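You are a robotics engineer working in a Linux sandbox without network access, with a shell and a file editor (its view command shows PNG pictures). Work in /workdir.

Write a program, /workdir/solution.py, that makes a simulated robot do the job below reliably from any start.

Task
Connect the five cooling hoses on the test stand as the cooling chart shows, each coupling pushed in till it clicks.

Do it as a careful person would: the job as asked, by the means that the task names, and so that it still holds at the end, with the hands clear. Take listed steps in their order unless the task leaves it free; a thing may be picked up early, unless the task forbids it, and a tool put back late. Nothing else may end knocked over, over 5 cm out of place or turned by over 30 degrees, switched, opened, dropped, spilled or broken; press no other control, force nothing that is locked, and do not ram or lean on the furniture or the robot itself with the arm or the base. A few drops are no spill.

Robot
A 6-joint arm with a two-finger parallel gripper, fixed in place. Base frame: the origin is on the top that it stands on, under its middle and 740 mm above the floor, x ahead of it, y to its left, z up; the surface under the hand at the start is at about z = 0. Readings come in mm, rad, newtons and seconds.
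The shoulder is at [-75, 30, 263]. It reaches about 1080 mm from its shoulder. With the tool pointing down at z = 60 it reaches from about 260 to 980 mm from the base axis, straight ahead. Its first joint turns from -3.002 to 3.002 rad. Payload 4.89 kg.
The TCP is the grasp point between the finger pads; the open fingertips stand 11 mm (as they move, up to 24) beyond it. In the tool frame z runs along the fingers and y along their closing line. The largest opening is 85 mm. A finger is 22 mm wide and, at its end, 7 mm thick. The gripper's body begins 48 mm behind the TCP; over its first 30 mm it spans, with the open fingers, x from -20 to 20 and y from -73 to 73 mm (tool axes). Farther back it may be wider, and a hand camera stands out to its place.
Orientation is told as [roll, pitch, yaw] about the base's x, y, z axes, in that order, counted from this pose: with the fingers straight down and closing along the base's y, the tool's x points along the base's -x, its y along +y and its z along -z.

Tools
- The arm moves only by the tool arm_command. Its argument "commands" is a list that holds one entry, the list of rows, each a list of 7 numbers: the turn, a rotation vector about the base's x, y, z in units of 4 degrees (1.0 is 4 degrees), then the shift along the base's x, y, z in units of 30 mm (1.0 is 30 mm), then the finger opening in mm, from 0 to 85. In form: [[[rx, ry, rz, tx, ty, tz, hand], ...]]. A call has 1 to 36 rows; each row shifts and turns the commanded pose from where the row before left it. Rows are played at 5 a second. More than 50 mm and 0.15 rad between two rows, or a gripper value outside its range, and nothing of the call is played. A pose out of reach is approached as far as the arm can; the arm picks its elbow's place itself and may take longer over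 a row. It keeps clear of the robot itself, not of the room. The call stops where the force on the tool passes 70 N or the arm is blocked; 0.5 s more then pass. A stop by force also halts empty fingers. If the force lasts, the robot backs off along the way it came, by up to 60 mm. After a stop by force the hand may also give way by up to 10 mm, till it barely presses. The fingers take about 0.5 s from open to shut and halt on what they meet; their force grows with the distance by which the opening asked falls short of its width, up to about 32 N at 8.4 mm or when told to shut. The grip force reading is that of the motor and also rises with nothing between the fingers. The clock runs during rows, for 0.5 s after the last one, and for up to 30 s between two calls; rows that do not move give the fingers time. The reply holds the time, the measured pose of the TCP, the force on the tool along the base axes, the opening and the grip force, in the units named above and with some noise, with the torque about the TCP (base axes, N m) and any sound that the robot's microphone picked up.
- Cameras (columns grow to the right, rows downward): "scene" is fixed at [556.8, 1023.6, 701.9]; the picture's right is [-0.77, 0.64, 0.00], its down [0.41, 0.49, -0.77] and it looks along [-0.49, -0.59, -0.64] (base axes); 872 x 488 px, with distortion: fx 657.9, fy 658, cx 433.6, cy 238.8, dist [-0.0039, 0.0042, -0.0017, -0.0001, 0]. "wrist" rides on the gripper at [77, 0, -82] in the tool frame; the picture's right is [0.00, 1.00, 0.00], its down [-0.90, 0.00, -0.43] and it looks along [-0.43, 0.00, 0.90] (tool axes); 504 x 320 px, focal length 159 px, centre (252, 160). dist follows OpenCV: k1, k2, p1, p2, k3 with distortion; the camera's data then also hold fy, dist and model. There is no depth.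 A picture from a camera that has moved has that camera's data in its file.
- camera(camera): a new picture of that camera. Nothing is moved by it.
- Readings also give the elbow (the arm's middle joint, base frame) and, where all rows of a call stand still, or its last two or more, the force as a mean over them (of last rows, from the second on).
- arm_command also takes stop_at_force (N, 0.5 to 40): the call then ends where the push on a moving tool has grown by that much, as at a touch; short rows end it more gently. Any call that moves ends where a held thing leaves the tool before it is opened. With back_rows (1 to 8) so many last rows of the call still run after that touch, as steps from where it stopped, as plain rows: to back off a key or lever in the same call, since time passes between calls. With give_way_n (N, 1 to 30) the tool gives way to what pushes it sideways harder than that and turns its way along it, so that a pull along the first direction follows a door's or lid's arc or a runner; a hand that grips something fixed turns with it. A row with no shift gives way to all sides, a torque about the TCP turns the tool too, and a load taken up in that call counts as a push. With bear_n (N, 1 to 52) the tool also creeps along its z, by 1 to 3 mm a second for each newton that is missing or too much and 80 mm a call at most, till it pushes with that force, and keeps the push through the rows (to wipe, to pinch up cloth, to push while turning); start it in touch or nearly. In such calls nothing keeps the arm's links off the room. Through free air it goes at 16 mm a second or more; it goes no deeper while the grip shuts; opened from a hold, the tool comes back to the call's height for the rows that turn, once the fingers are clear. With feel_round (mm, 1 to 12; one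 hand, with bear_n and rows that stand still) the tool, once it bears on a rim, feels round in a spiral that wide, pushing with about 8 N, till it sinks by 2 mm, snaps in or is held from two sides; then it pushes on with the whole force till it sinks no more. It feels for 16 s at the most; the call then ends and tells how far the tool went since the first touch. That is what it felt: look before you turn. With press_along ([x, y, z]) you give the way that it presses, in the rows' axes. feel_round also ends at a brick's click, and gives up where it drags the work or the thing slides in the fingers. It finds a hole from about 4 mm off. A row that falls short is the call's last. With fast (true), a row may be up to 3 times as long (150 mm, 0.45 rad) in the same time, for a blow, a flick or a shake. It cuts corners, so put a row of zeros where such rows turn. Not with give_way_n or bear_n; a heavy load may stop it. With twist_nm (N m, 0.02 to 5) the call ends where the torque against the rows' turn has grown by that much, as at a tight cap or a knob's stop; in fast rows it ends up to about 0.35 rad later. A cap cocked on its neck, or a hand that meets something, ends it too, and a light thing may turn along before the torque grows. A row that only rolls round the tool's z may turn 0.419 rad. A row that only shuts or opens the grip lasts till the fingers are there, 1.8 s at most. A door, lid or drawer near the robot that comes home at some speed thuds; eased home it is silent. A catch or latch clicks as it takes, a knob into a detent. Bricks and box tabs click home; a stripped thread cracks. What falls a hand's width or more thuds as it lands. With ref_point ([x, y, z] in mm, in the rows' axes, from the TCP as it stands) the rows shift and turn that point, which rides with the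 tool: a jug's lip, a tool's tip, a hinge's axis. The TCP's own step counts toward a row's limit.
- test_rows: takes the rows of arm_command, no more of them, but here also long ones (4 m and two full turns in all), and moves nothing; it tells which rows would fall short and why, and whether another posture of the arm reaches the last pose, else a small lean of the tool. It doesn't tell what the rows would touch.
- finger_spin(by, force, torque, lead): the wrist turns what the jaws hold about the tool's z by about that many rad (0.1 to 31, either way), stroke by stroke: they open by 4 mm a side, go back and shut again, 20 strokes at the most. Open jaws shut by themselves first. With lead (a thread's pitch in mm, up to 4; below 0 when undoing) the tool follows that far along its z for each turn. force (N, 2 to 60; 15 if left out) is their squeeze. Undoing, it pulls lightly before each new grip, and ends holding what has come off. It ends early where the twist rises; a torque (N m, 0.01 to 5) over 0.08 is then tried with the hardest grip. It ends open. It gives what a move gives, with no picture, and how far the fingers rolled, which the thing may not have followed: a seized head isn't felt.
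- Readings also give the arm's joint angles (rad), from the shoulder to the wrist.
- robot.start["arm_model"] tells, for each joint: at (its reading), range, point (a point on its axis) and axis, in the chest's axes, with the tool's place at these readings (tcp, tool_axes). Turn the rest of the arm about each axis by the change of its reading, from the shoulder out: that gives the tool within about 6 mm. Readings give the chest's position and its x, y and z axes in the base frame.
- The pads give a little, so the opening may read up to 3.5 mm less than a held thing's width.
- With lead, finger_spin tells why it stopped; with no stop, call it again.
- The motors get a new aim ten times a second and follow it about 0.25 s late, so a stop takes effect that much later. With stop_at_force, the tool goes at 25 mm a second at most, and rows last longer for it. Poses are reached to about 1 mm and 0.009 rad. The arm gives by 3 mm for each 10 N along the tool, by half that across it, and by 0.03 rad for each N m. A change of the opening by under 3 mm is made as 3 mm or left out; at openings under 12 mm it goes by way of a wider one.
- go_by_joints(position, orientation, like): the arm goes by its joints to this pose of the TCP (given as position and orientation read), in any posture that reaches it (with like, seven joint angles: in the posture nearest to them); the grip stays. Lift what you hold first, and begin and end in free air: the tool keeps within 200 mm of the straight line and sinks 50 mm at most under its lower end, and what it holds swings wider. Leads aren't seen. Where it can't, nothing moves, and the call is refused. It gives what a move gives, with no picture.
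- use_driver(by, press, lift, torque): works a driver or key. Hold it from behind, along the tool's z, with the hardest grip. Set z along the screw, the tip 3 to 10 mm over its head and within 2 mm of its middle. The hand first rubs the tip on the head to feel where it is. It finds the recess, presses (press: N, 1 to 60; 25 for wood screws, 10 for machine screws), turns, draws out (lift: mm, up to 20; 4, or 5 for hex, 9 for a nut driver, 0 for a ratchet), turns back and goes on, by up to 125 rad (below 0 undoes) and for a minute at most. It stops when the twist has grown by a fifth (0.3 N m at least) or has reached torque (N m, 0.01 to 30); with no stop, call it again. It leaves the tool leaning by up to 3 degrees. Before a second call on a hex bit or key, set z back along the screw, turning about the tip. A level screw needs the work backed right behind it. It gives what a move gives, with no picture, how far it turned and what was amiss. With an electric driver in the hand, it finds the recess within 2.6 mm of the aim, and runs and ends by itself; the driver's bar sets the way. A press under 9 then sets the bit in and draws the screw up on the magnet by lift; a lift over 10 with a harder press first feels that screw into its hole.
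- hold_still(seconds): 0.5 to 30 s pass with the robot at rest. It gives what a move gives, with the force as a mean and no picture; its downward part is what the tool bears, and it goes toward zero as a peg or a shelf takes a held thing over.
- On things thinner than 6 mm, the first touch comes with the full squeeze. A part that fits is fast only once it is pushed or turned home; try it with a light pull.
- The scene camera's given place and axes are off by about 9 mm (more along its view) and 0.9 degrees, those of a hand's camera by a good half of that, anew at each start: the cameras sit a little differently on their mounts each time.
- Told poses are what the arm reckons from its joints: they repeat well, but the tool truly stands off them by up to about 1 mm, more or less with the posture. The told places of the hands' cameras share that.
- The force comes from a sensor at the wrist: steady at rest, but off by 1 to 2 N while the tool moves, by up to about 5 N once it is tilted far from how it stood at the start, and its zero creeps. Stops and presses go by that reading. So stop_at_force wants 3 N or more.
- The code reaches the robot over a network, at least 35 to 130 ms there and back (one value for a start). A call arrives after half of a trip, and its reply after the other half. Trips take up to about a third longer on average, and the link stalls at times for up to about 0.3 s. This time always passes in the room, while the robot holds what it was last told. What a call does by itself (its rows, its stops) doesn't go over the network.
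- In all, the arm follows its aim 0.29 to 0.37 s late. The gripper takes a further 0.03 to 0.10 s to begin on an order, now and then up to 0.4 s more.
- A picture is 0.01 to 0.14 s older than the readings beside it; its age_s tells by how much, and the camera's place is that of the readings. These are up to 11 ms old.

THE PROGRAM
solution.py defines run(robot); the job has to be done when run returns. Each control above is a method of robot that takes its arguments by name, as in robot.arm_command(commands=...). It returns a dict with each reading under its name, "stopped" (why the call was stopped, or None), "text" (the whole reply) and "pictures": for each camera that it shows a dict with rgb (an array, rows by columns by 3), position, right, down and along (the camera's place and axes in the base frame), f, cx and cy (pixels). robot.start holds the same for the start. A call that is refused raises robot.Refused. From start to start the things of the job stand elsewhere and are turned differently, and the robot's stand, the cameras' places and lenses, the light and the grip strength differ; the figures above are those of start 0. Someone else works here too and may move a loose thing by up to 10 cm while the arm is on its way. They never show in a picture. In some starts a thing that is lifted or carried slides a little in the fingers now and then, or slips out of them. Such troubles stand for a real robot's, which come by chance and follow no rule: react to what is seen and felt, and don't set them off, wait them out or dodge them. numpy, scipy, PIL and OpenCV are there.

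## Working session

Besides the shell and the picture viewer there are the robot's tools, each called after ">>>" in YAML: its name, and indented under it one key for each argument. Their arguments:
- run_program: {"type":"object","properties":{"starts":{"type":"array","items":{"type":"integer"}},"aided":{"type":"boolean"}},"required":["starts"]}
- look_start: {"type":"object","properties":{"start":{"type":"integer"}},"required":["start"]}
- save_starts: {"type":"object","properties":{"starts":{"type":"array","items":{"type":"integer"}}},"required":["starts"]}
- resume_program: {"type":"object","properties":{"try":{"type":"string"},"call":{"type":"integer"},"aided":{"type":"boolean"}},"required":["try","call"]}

Start 0 reads:
time: 0.0
position: [46.4, 551.9, 348.0]
orientation: [0.002, 0.0, 0.002]
force: [0.0, 0.0, 0.0]
torque: [0.0, 0.0, 0.0]
width: 85.1
grasp_force: 0.0
joint angles: [1.351, 0.129, 0.0, 1.686, 1.817, 1.571, 1.349]
elbow: [64.8, 55.2, 685.0]
chest position: [-0.0, -0.1, 263.0]
chest axes: [[1.0, 0.0, 0.0], [0.0, 1.0, 0.0], [0.0, 0.0, 1.0]]
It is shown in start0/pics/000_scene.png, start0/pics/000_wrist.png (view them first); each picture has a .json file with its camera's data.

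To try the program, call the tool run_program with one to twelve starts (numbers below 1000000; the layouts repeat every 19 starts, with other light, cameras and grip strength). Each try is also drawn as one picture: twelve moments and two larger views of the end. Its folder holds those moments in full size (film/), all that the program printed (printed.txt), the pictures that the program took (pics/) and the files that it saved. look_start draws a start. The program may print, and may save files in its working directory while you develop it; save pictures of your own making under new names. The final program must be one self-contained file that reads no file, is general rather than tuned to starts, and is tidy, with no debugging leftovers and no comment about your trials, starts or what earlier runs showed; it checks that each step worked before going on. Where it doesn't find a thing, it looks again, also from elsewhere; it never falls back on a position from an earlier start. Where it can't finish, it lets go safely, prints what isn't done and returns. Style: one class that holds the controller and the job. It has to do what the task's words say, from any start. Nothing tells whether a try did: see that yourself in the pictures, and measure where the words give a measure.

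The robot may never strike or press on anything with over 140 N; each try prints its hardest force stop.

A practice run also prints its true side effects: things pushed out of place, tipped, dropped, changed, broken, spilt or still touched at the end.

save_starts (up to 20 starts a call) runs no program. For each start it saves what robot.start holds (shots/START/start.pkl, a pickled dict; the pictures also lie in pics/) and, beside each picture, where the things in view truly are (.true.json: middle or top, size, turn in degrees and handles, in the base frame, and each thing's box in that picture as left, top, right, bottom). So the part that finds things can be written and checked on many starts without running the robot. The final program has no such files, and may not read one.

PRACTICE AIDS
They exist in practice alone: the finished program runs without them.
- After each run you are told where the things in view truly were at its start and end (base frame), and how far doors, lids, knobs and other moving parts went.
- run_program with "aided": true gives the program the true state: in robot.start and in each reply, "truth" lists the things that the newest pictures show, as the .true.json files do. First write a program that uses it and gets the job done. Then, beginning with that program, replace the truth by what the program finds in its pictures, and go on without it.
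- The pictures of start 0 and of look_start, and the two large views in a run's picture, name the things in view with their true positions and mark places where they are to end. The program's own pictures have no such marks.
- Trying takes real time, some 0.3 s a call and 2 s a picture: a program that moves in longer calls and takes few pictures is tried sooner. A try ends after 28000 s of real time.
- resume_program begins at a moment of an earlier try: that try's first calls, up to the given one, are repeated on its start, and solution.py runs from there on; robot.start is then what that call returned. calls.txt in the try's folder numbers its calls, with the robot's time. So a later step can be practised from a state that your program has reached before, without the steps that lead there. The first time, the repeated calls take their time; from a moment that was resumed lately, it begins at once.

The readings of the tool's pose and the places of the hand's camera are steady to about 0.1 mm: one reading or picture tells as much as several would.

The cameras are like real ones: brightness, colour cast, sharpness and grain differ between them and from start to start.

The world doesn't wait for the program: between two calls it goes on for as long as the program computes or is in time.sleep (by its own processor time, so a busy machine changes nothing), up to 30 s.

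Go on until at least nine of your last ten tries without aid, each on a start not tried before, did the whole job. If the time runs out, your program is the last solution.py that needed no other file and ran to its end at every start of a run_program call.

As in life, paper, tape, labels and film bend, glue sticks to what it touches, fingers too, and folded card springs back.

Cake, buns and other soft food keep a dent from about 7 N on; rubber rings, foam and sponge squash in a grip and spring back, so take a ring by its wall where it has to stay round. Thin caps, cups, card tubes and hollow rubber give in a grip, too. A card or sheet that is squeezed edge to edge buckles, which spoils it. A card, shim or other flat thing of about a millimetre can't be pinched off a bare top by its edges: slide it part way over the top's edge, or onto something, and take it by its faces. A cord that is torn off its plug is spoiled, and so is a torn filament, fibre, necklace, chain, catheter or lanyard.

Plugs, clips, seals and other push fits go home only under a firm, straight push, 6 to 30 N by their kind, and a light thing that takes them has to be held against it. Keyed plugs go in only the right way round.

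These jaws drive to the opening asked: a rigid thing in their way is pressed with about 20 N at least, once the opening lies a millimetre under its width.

```bash
cd /workdir && ls -laR . | head -50 && cat start0/pics/*.json && nproc && free -g && python3 -c "import cv2, scipy, numpy, sys; print(cv2.__version__, scipy.__version__, numpy.__version__, sys.version)"; pip list 2>/dev/null
```

```text
.:
total 16
drwxr-xr-x  4 agent agent 4096 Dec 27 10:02 .
drwxr-xr-x 22 root  root  4096 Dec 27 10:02 ..
drwxr-xr-x  2 agent agent 4096 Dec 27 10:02 pics
drwxr-xr-x  3 agent agent 4096 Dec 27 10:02 start0

./pics:
total 8
drwxr-xr-x 2 agent agent 4096 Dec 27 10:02 .
drwxr-xr-x 4 agent agent 4096 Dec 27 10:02 ..

./start0:
total 12
drwxr-xr-x 3 agent agent 4096 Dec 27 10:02 .
drwxr-xr-x 4 agent agent 4096 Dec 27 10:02 ..
drwxr-xr-x 2 agent agent 4096 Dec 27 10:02 pics

./start0/pics:
total 824
drwxr-xr-x 2 agent agent   4096 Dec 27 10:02 .
drwxr-xr-x 3 agent agent   4096 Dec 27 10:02 ..
-rw-r--r-- 1 agent agent    276 Jan  1  1970 000_scene.json
-rw-r--r-- 1 agent agent 587987 Jan  1  1970 000_scene.png
-rw-r--r-- 1 agent agent    192 Jan  1  1970 000_wrist.json
-rw-r--r-- 1 agent agent 233951 Jan  1  1970 000_wrist.png
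{"position": [556.8, 1023.6, 701.9], "right": [-0.7702, 0.6378, 0.0], "down": [0.4089, 0.4938, -0.7674], "along": [-0.4894, -0.5911, -0.6411], "f": 657.9, "cx": 433.6, "cy": 238.8, "fy": 658.0, "dist": [-0.0039, 0.0042, -0.0017, -0.0001, 0], "model": "radial", "age_s": 0.017}{"position": [-30.2, 551.2, 429.5], "right": [-0.0014, 1.0, 0.0021], "down": [0.9026, 0.0004, 0.4304], "along": [0.4304, 0.0024, -0.9026], "f": 158.6, "cx": 252.0, "cy": 160.0, "age_s": 0.019}2
               total        used        free      shared  buff/cache   available
Mem:               3           0           3           0           0           3
Swap:              0           0           0
4.12.0 1.16.1 2.3.5 3.13.15 (main, Aug  5 2026, 12:25:43) [GCC 15.3.0]
```

View /workdir/start0/pics/000_scene.png

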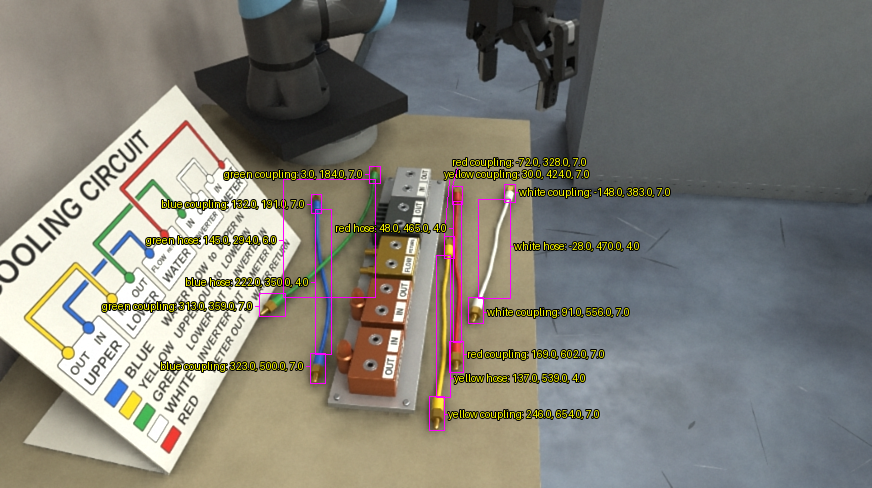

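View /workdir/start0/pics/000_wrist.png

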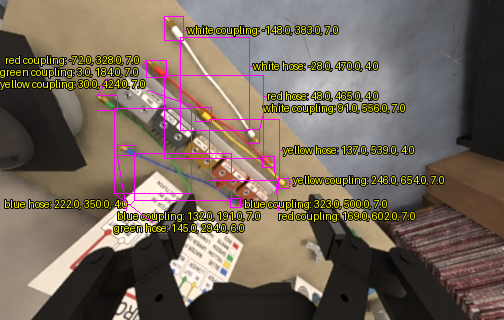

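>>> save_starts:
  starts: [0,1,2,3,4,5,6,7,8,9,10,11,12,13,14,15,16,17,18]

```text
shots/0: start.pkl, pics/000_scene.true.json, pics/000_wrist.true.json
shots/1: start.pkl, pics/000_scene.true.json, pics/000_wrist.true.json
shots/2: start.pkl, pics/000_scene.true.json, pics/000_wrist.true.json
shots/3: start.pkl, pics/000_scene.true.json, pics/000_wrist.true.json
shots/4: start.pkl, pics/000_scene.true.json, pics/000_wrist.true.json
shots/5: start.pkl, pics/000_scene.true.json, pics/000_wrist.true.json
shots/6: start.pkl, pics/000_scene.true.json, pics/000_wrist.true.json
shots/7: start.pkl, pics/000_scene.true.json, pics/000_wrist.true.json
shots/8: start.pkl, pics/000_scene.true.json, pics/000_wrist.true.json
shots/9: start.pkl, pics/000_scene.true.json, pics/000_wrist.true.json
shots/10: start.pkl, pics/000_scene.true.json, pics/000_wrist.true.json
shots/11: start.pkl, pics/000_scene.true.json, pics/000_wrist.true.json
shots/12: start.pkl, pics/000_scene.true.json, pics/000_wrist.true.json
shots/13: start.pkl, pics/000_scene.true.json, pics/000_wrist.true.json
shots/14: start.pkl, pics/000_scene.true.json, pics/000_wrist.true.json
shots/15: start.pkl, pics/000_scene.true.json, pics/000_wrist.true.json
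shots/16: start.pkl, pics/000_scene.true.json, pics/000_wrist.true.json
shots/17: start.pkl, pics/000_scene.true.json, pics/000_wrist.true.json
shots/18: start.pkl, pics/000_scene.true.json, pics/000_wrist.true.json
```

```bash
cd /workdir && ls -R shots/0 && cat shots/0/pics/000_scene.true.json && python3 -c "
import pickle
s=pickle.load(open('shots/0/start.pkl','rb'))
for k,v in s.items():
    if k=='pictures':
        for c,p in v.items(): print(c,{a:(b.shape if hasattr(b,'shape') else b) for a,b in p.items()})
    else: print(k,v)
for i in range(19):
    s=pickle.load(open(f'shots/{i}/start.pkl','rb'))
    print(i,s['position'],s['orientation'],s['joint angles'] if 'joint angles' in s else '', s['pictures']['scene']['position'],s['pictures']['scene']['along'],s['pictures']['scene']['f'],s['pictures']['scene']['rgb'].shape,s['pictures']['wrist']['f'],s['pictures']['wrist']['rgb'].shape)
"
```

```text
shots/0:
pics
start.pkl

shots/0/pics:
000_scene.json
000_scene.png
000_scene.true.json
000_wrist.json
000_wrist.png
000_wrist.true.json
{"time_s": 0.0, "things": [{"name": "blue hose", "centre": [222.0, 350.0, 4.0], "corners": [[310.0, 484.0, 7.0], [310.0, 484.0, 7.0], [143.0, 209.0, 7.0], [143.0, 209.0, 7.0]], "top_z": 7.0, "box": [315, 209, 331, 354]}, {"name": "blue coupling", "centre": [323.0, 500.0, 7.0], "size": [15.0, 17.0, 45.0], "yaw": 33.0, "tilt": 90, "foot_top_z": [0.0, 15.0], "box": [310, 353, 325, 383]}, {"name": "blue coupling", "centre": [132.0, 191.0, 7.0], "size": [15.0, 17.0, 45.0], "yaw": 55.0, "tilt": 90, "foot_top_z": [0.0, 15.0], "box": [311, 194, 321, 213]}, {"name": "yellow hose", "centre": [137.0, 539.0, 4.0], "corners": [[231.0, 639.0, 7.0], [231.0, 639.0, 7.0], [44.0, 439.0, 7.0], [44.0, 439.0, 7.0]], "top_z": 7.0, "box": [436, 255, 450, 397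]}, {"name": "yellow coupling", "centre": [246.0, 654.0, 7.0], "size": [15.0, 17.0, 45.0], "yaw": 65.0, "tilt": 90, "foot_top_z": [0.0, 15.0], "box": [429, 396, 444, 430]}, {"name": "yellow coupling", "centre": [30.0, 424.0, 7.0], "size": [15.0, 17.0, 45.0], "yaw": 63.0, "tilt": 90, "foot_top_z": [0.0, 15.0], "box": [444, 236, 454, 258]}, {"name": "green hose", "centre": [145.0, 294.0, 6.0], "corners": [[293.0, 354.0, 7.0], [17.0, 199.0, 7.0], [17.0, 199.0, 7.0], [293.0, 354.0, 7.0]], "top_z": 10.0, "box": [283, 179, 375, 297]}, {"name": "green coupling", "centre": [313.0, 359.0, 7.0], "size": [15.0, 17.0, 45.0], "yaw": 106.0, "tilt": 90, "foot_top_z": [-4.0, 18.0], "box": [259, 293, 285, 316]}, {"name": "green coupling", "centre": [3.0, 184.0, 7.0], "size": [15.0, 17.0, 45.0], "yaw": -43.0, "tilt": 90, "foot_top_z": [-4.0, 18.0], "box": [369, 166, 380, 183]}, {"name": "white hose", "centre": [-28.0, 470.0, 4.0], "corners": [[75.0, 544.0, 7.0], [-131.0, 395.0, 7.0], [-131.0, 395.0, 7.0], [75.0, 544.0, 7.0]], "top_z": 7.0, "box": [478, 199, 510, 298]}, {"name": "white coupling", "centre": [91.0, 556.0, 7.0], "size": [15.0, 17.0, 45.0], "yaw": 119.0, "tilt": 90, "foot_top_z": [0.0, 15.0], "box": [468, 297, 483, 323]}, {"name": "white coupling", "centre": [-148.0, 383.0, 7.0], "size": [15.0, 17.0, 45.0], "yaw": 122.0, "tilt": 90, "foot_top_z": [0.0, 15.0], "box": [504, 184, 515, 202]}, {"name": "red hose", "centre": [48.0, 465.0, 4.0], "corners": [[156.0, 586.0, 7.0], [156.0, 586.0, 7.0], [-59.0, 343.0, 7.0], [-59.0, 343.0, 7.0]], "top_z": 7.0, "box": [453, 201, 461, 342]}, {"name": "red coupling", "centre": [169.0, 602.0, 7.0], "size": [15.0, 17.0, 45.0], "yaw": 56.0, "tilt": 90, "foot_top_z": [0.0, 15.0], "box": [449, 341, 463, 372]}, {"name": "red coupling", "centre": [-72.0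, 328.0, 7.0], "size": [15.0, 17.0, 45.0], "yaw": 51.0, "tilt": 90, "foot_top_z": [0.0, 15.0], "box": [452, 186, 462, 204]}]}stopped None
text time: 0.0
position: [46.4, 551.9, 348.0]
orientation: [0.002, 0.0, 0.002]
force: [0.0, 0.0, 0.0]
torque: [0.0, 0.0, 0.0]
width: 85.1
grasp_force: 0.0
joint angles: [1.351, 0.129, 0.0, 1.686, 1.817, 1.571, 1.349]
elbow: [64.8, 55.2, 685.0]
chest position: [-0.0, -0.1, 263.0]
chest axes: [[1.0, 0.0, 0.0], [0.0, 1.0, 0.0], [0.0, 0.0, 1.0]]
time 0.0
position [46.4, 551.9, 348.0]
orientation [0.002, 0.0, 0.002]
force [0.0, 0.0, 0.0]
torque [0.0, 0.0, 0.0]
width 85.1
grasp_force 0.0
joint angles [1.351, 0.129, 0.0, 1.686, 1.817, 1.571, 1.349]
elbow [64.8, 55.2, 685.0]
chest position [-0.0, -0.1, 263.0]
chest axes [[1.0, 0.0, 0.0], [0.0, 1.0, 0.0], [0.0, 0.0, 1.0]]
scene {'position': (3,), 'right': (3,), 'down': (3,), 'along': (3,), 'f': 657.9, 'cx': 433.6, 'cy': 238.8, 'fy': 658.0, 'dist': (5,), 'model': 'radial', 'age_s': 0.017, 'rgb': (488, 872, 3)}
wrist {'position': (3,), 'right': (3,), 'down': (3,), 'along': (3,), 'f': 158.6, 'cx': 252.0, 'cy': 160.0, 'age_s': 0.019, 'rgb': (320, 504, 3)}
arm_model {'at': [1.35019, 0.12881, 0.0, 1.68546, 1.81619, 1.57062, 1.34914], 'range': [[-2.96706, 2.96706], [-1.65806, 1.95477], [0.0, 0.0], [0.03491, 2.86234], [-1.15192, 4.76475], [-2.96706, 2.96706], [-3.05433, 3.05433]], 'point': [[60.0, 0.0, 0.0], [-74.7, 30.2, 0.0], [-74.7, 30.2, 0.0], [65.1, 54.8, 421.5], [148.4, 426.0, 327.0], [24.5, 453.8, 327.0], [46.4, 551.6, 227.2]], 'axis': [[0.0, 0.0, 1.0], [-0.9758, 0.2189, 0.0], [0.0, 0.0, 0.0], [-0.9758, 0.2189, 0.0], [0.9758, -0.2189, 0.0], [-0.2189, -0.9758, -0.0018], [0.0002, 0.0018, -1.0]], 'slides': [False, False, False, False, False, False, False], 'tcp': [46.4, 551.8, 85.1], 'tool_axes': [[-1.0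, -0.001, -0.0002], [-0.001, 1.0, 0.0018], [0.0002, 0.0018, -1.0]]}
0 [46.4, 551.9, 348.0] [0.002, 0.0, 0.002] [1.351, 0.129, 0.0, 1.686, 1.817, 1.571, 1.349] [ 556.8 1023.6  701.9] [-0.4894 -0.5911 -0.6411] 657.9 (488, 872, 3) 158.6 (320, 504, 3)
1 [489.3, -233.7, 269.8] [0.0, 0.0, 0.0] [-0.777, 0.045, 0.0, 1.99, 2.037, 1.571, -0.775] [-111.7 -500.5  782.9] [ 0.5841  0.2346 -0.777 ] 657.9 (488, 872, 3) 158.6 (320, 504, 3)
2 [239.6, -460.5, 357.6] [-0.002, 0.002, 0.0] [-1.473, -0.016, 0.0, 1.813, 1.799, 1.573, -1.473] [ 863.1 -538.6  864.8] [-0.4836  0.293  -0.8248] 657.9 (488, 872, 3) 158.6 (320, 504, 3)
3 [455.2, -357.1, 289.4] [0.0, 0.0, 0.0] [-0.99, 0.129, 0.0, 1.843, 1.972, 1.571, -0.99] [ -44.2 -576.5  809.3] [ 0.5158  0.277  -0.8107] 657.9 (488, 872, 3) 158.6 (320, 504, 3)
4 [302.4, -560.8, 308.6] [-0.001, 0.0, 0.0] [-1.384, 0.291, 0.0, 1.588, 1.881, 1.571, -1.384] [ 839.  -669.9  790.6] [-0.5055  0.4413 -0.7415] 657.9 (488, 872, 3) 158.6 (320, 504, 3)
5 [612.8, 19.5, 368.2] [-0.002, -0.002, 0.0] [-0.209, 0.122, 0.0, 1.641, 1.765, 1.573, -0.209] [1056.4 -486.9  752.4] [-0.6757  0.2763 -0.6834] 657.9 (488, 872, 3) 158.6 (320, 504, 3)
6 [226.7, 414.8, 337.1] [0.0, 0.0, 0.0] [0.885, -0.12, 0.0, 1.965, 1.845, 1.571, 0.885] [-703.9  187.9  548.5] [ 0.8224  0.3441 -0.453 ] 657.9 (488, 872, 3) 158.6 (320, 504, 3)
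7 [459.4, -65.4, 277.6] [-0.002, -0.002, 0.004] [-0.501, -0.178, 0.0, 2.175, 1.998, 1.573, -0.503] [ 978.1 -452.6  854.3] [-0.5733  0.2105 -0.7918] 657.9 (488, 872, 3) 158.6 (320, 504, 3)
8 [593.3, 34.8, 301.1] [0.0, 0.0, 0.0] [-0.188, 0.122, 0.0, 1.817, 1.941, 1.571, -0.188] [1163.4 -581.5  330.3] [-0.9037  0.3776 -0.2019] 657.9 (488, 872, 3) 158.6 (320, 504, 3)
9 [199.5, -434.1, 324.2] [0.0, 0.0, 0.0] [-1.559, -0.087, 0.0, 1.97, 1.881, 1.571, -1.559] [ 762.6 -712.   811.1] [-0.3933  0.5036 -0.7693] 657.9 (488, 872, 3) 158.6 (320, 504, 3)
10 [156.2, -535.1, 308.9] [0.0, 0.0, 0.002] [-1.642, 0.138, 0.0, 1.778, 1.916, 1.571, -1.642] [1168.4 -312.7  630.1] [-0.8085  0.0604 -0.5854] 598.4 (488, 872, 3) 158.6 (320, 504, 3)
11 [449.3, 103.2, 338.9] [0.0, 0.0, 0.0] [-0.08, -0.239, 0.0, 2.054, 1.815, 1.571, -0.082] [-222.5 -413.9  645.9] [ 0.7513  0.1682 -0.6382] 603.5 (488, 872, 3) 158.6 (320, 504, 3)
12 [311.9, -557.4, 344.2] [0.0, 0.0, 0.0] [-1.368, 0.272, 0.0, 1.52, 1.792, 1.571, -1.367] [1066.9 -615.9  653.6] [-0.7065  0.3779 -0.5984] 626.4 (488, 872, 3) 158.6 (320, 504, 3)
13 [621.8, 125.1, 352.1] [0.002, 0.0, 0.0] [-0.017, 0.183, 0.0, 1.611, 1.794, 1.569, -0.016] [1154.3 -417.   650. ] [-0.7845  0.23   -0.5759] 657.9 (488, 872, 3) 158.6 (320, 504, 3)
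14 [344.4, -377.9, 269.0] [0.0, 0.0, 0.002] [-1.213, 0.009, 0.0, 2.03, 2.04, 1.571, -1.215] [1039.9 -523.3  699.2] [-0.7073  0.2664 -0.6548] 657.9 (488, 872, 3) 158.6 (320, 504, 3)
15 [438.6, -25.1, 291.9] [0.002, 0.0, 0.001] [-0.428, -0.265, 0.0, 2.197, 1.932, 1.571, -0.429] [-175.4 -417.2  738.6] [ 0.6557  0.1469 -0.7406] 613.2 (488, 872, 3) 158.6 (320, 504, 3)
16 [451.0, -346.7, 355.6] [0.0, 0.0, 0.0] [-0.984, 0.056, 0.0, 1.747, 1.803, 1.571, -0.984] [ -61.8 -740.3  732.5] [ 0.5448  0.489  -0.6813] 657.7 (488, 872, 3) 158.6 (320, 504, 3)
17 [621.3, 125.0, 352.8] [0.0, 0.0, 0.0] [-0.016, 0.182, 0.0, 1.611, 1.792, 1.571, -0.016] [1109.4 -409.8  724.2] [-0.712   0.2177 -0.6676] 650.0 (488, 872, 3) 158.6 (320, 504, 3)
18 [388.1, -321.4, 349.6] [0.0, 0.0, 0.001] [-1.072, -0.098, 0.0, 1.911, 1.813, 1.571, -1.072] [ 749.6 -367.   971.1] [-0.3429  0.1022 -0.9338] 657.9 (488, 872, 3) 158.6 (320, 504, 3)
```

```bash
cd /workdir && mkdir -p v && python3 -c "
import pickle, cv2, numpy as np
S=[pickle.load(open(f'shots/{i}/start.pkl','rb')) for i in range(19)]
for g in range(5):
    ims=[S[i]['pictures']['scene']['rgb'][...,::-1].copy() for i in range(g*4,min(19,g*4+4))]
    for k,im in enumerate(ims): cv2.putText(im,str(g*4+k),(5,30),0,1,(255,0,255),2)
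    while len(ims)<4: ims.append(ims[0]*0)
    cv2.imwrite(f'v/sc{g}.png',np.vstack([np.hstack(ims[:2]),np.hstack(ims[2:])]))
ims=[S[i]['pictures']['wrist']['rgb'][...,::-1].copy() for i in range(19)]+[np.zeros((320,504,3),np.uint8)]
cv2.imwrite('v/wr.png',np.vstack([np.hstack(ims[i*4:i*4+4]) for i in range(5)]))
"
```

```text
(no output)
```

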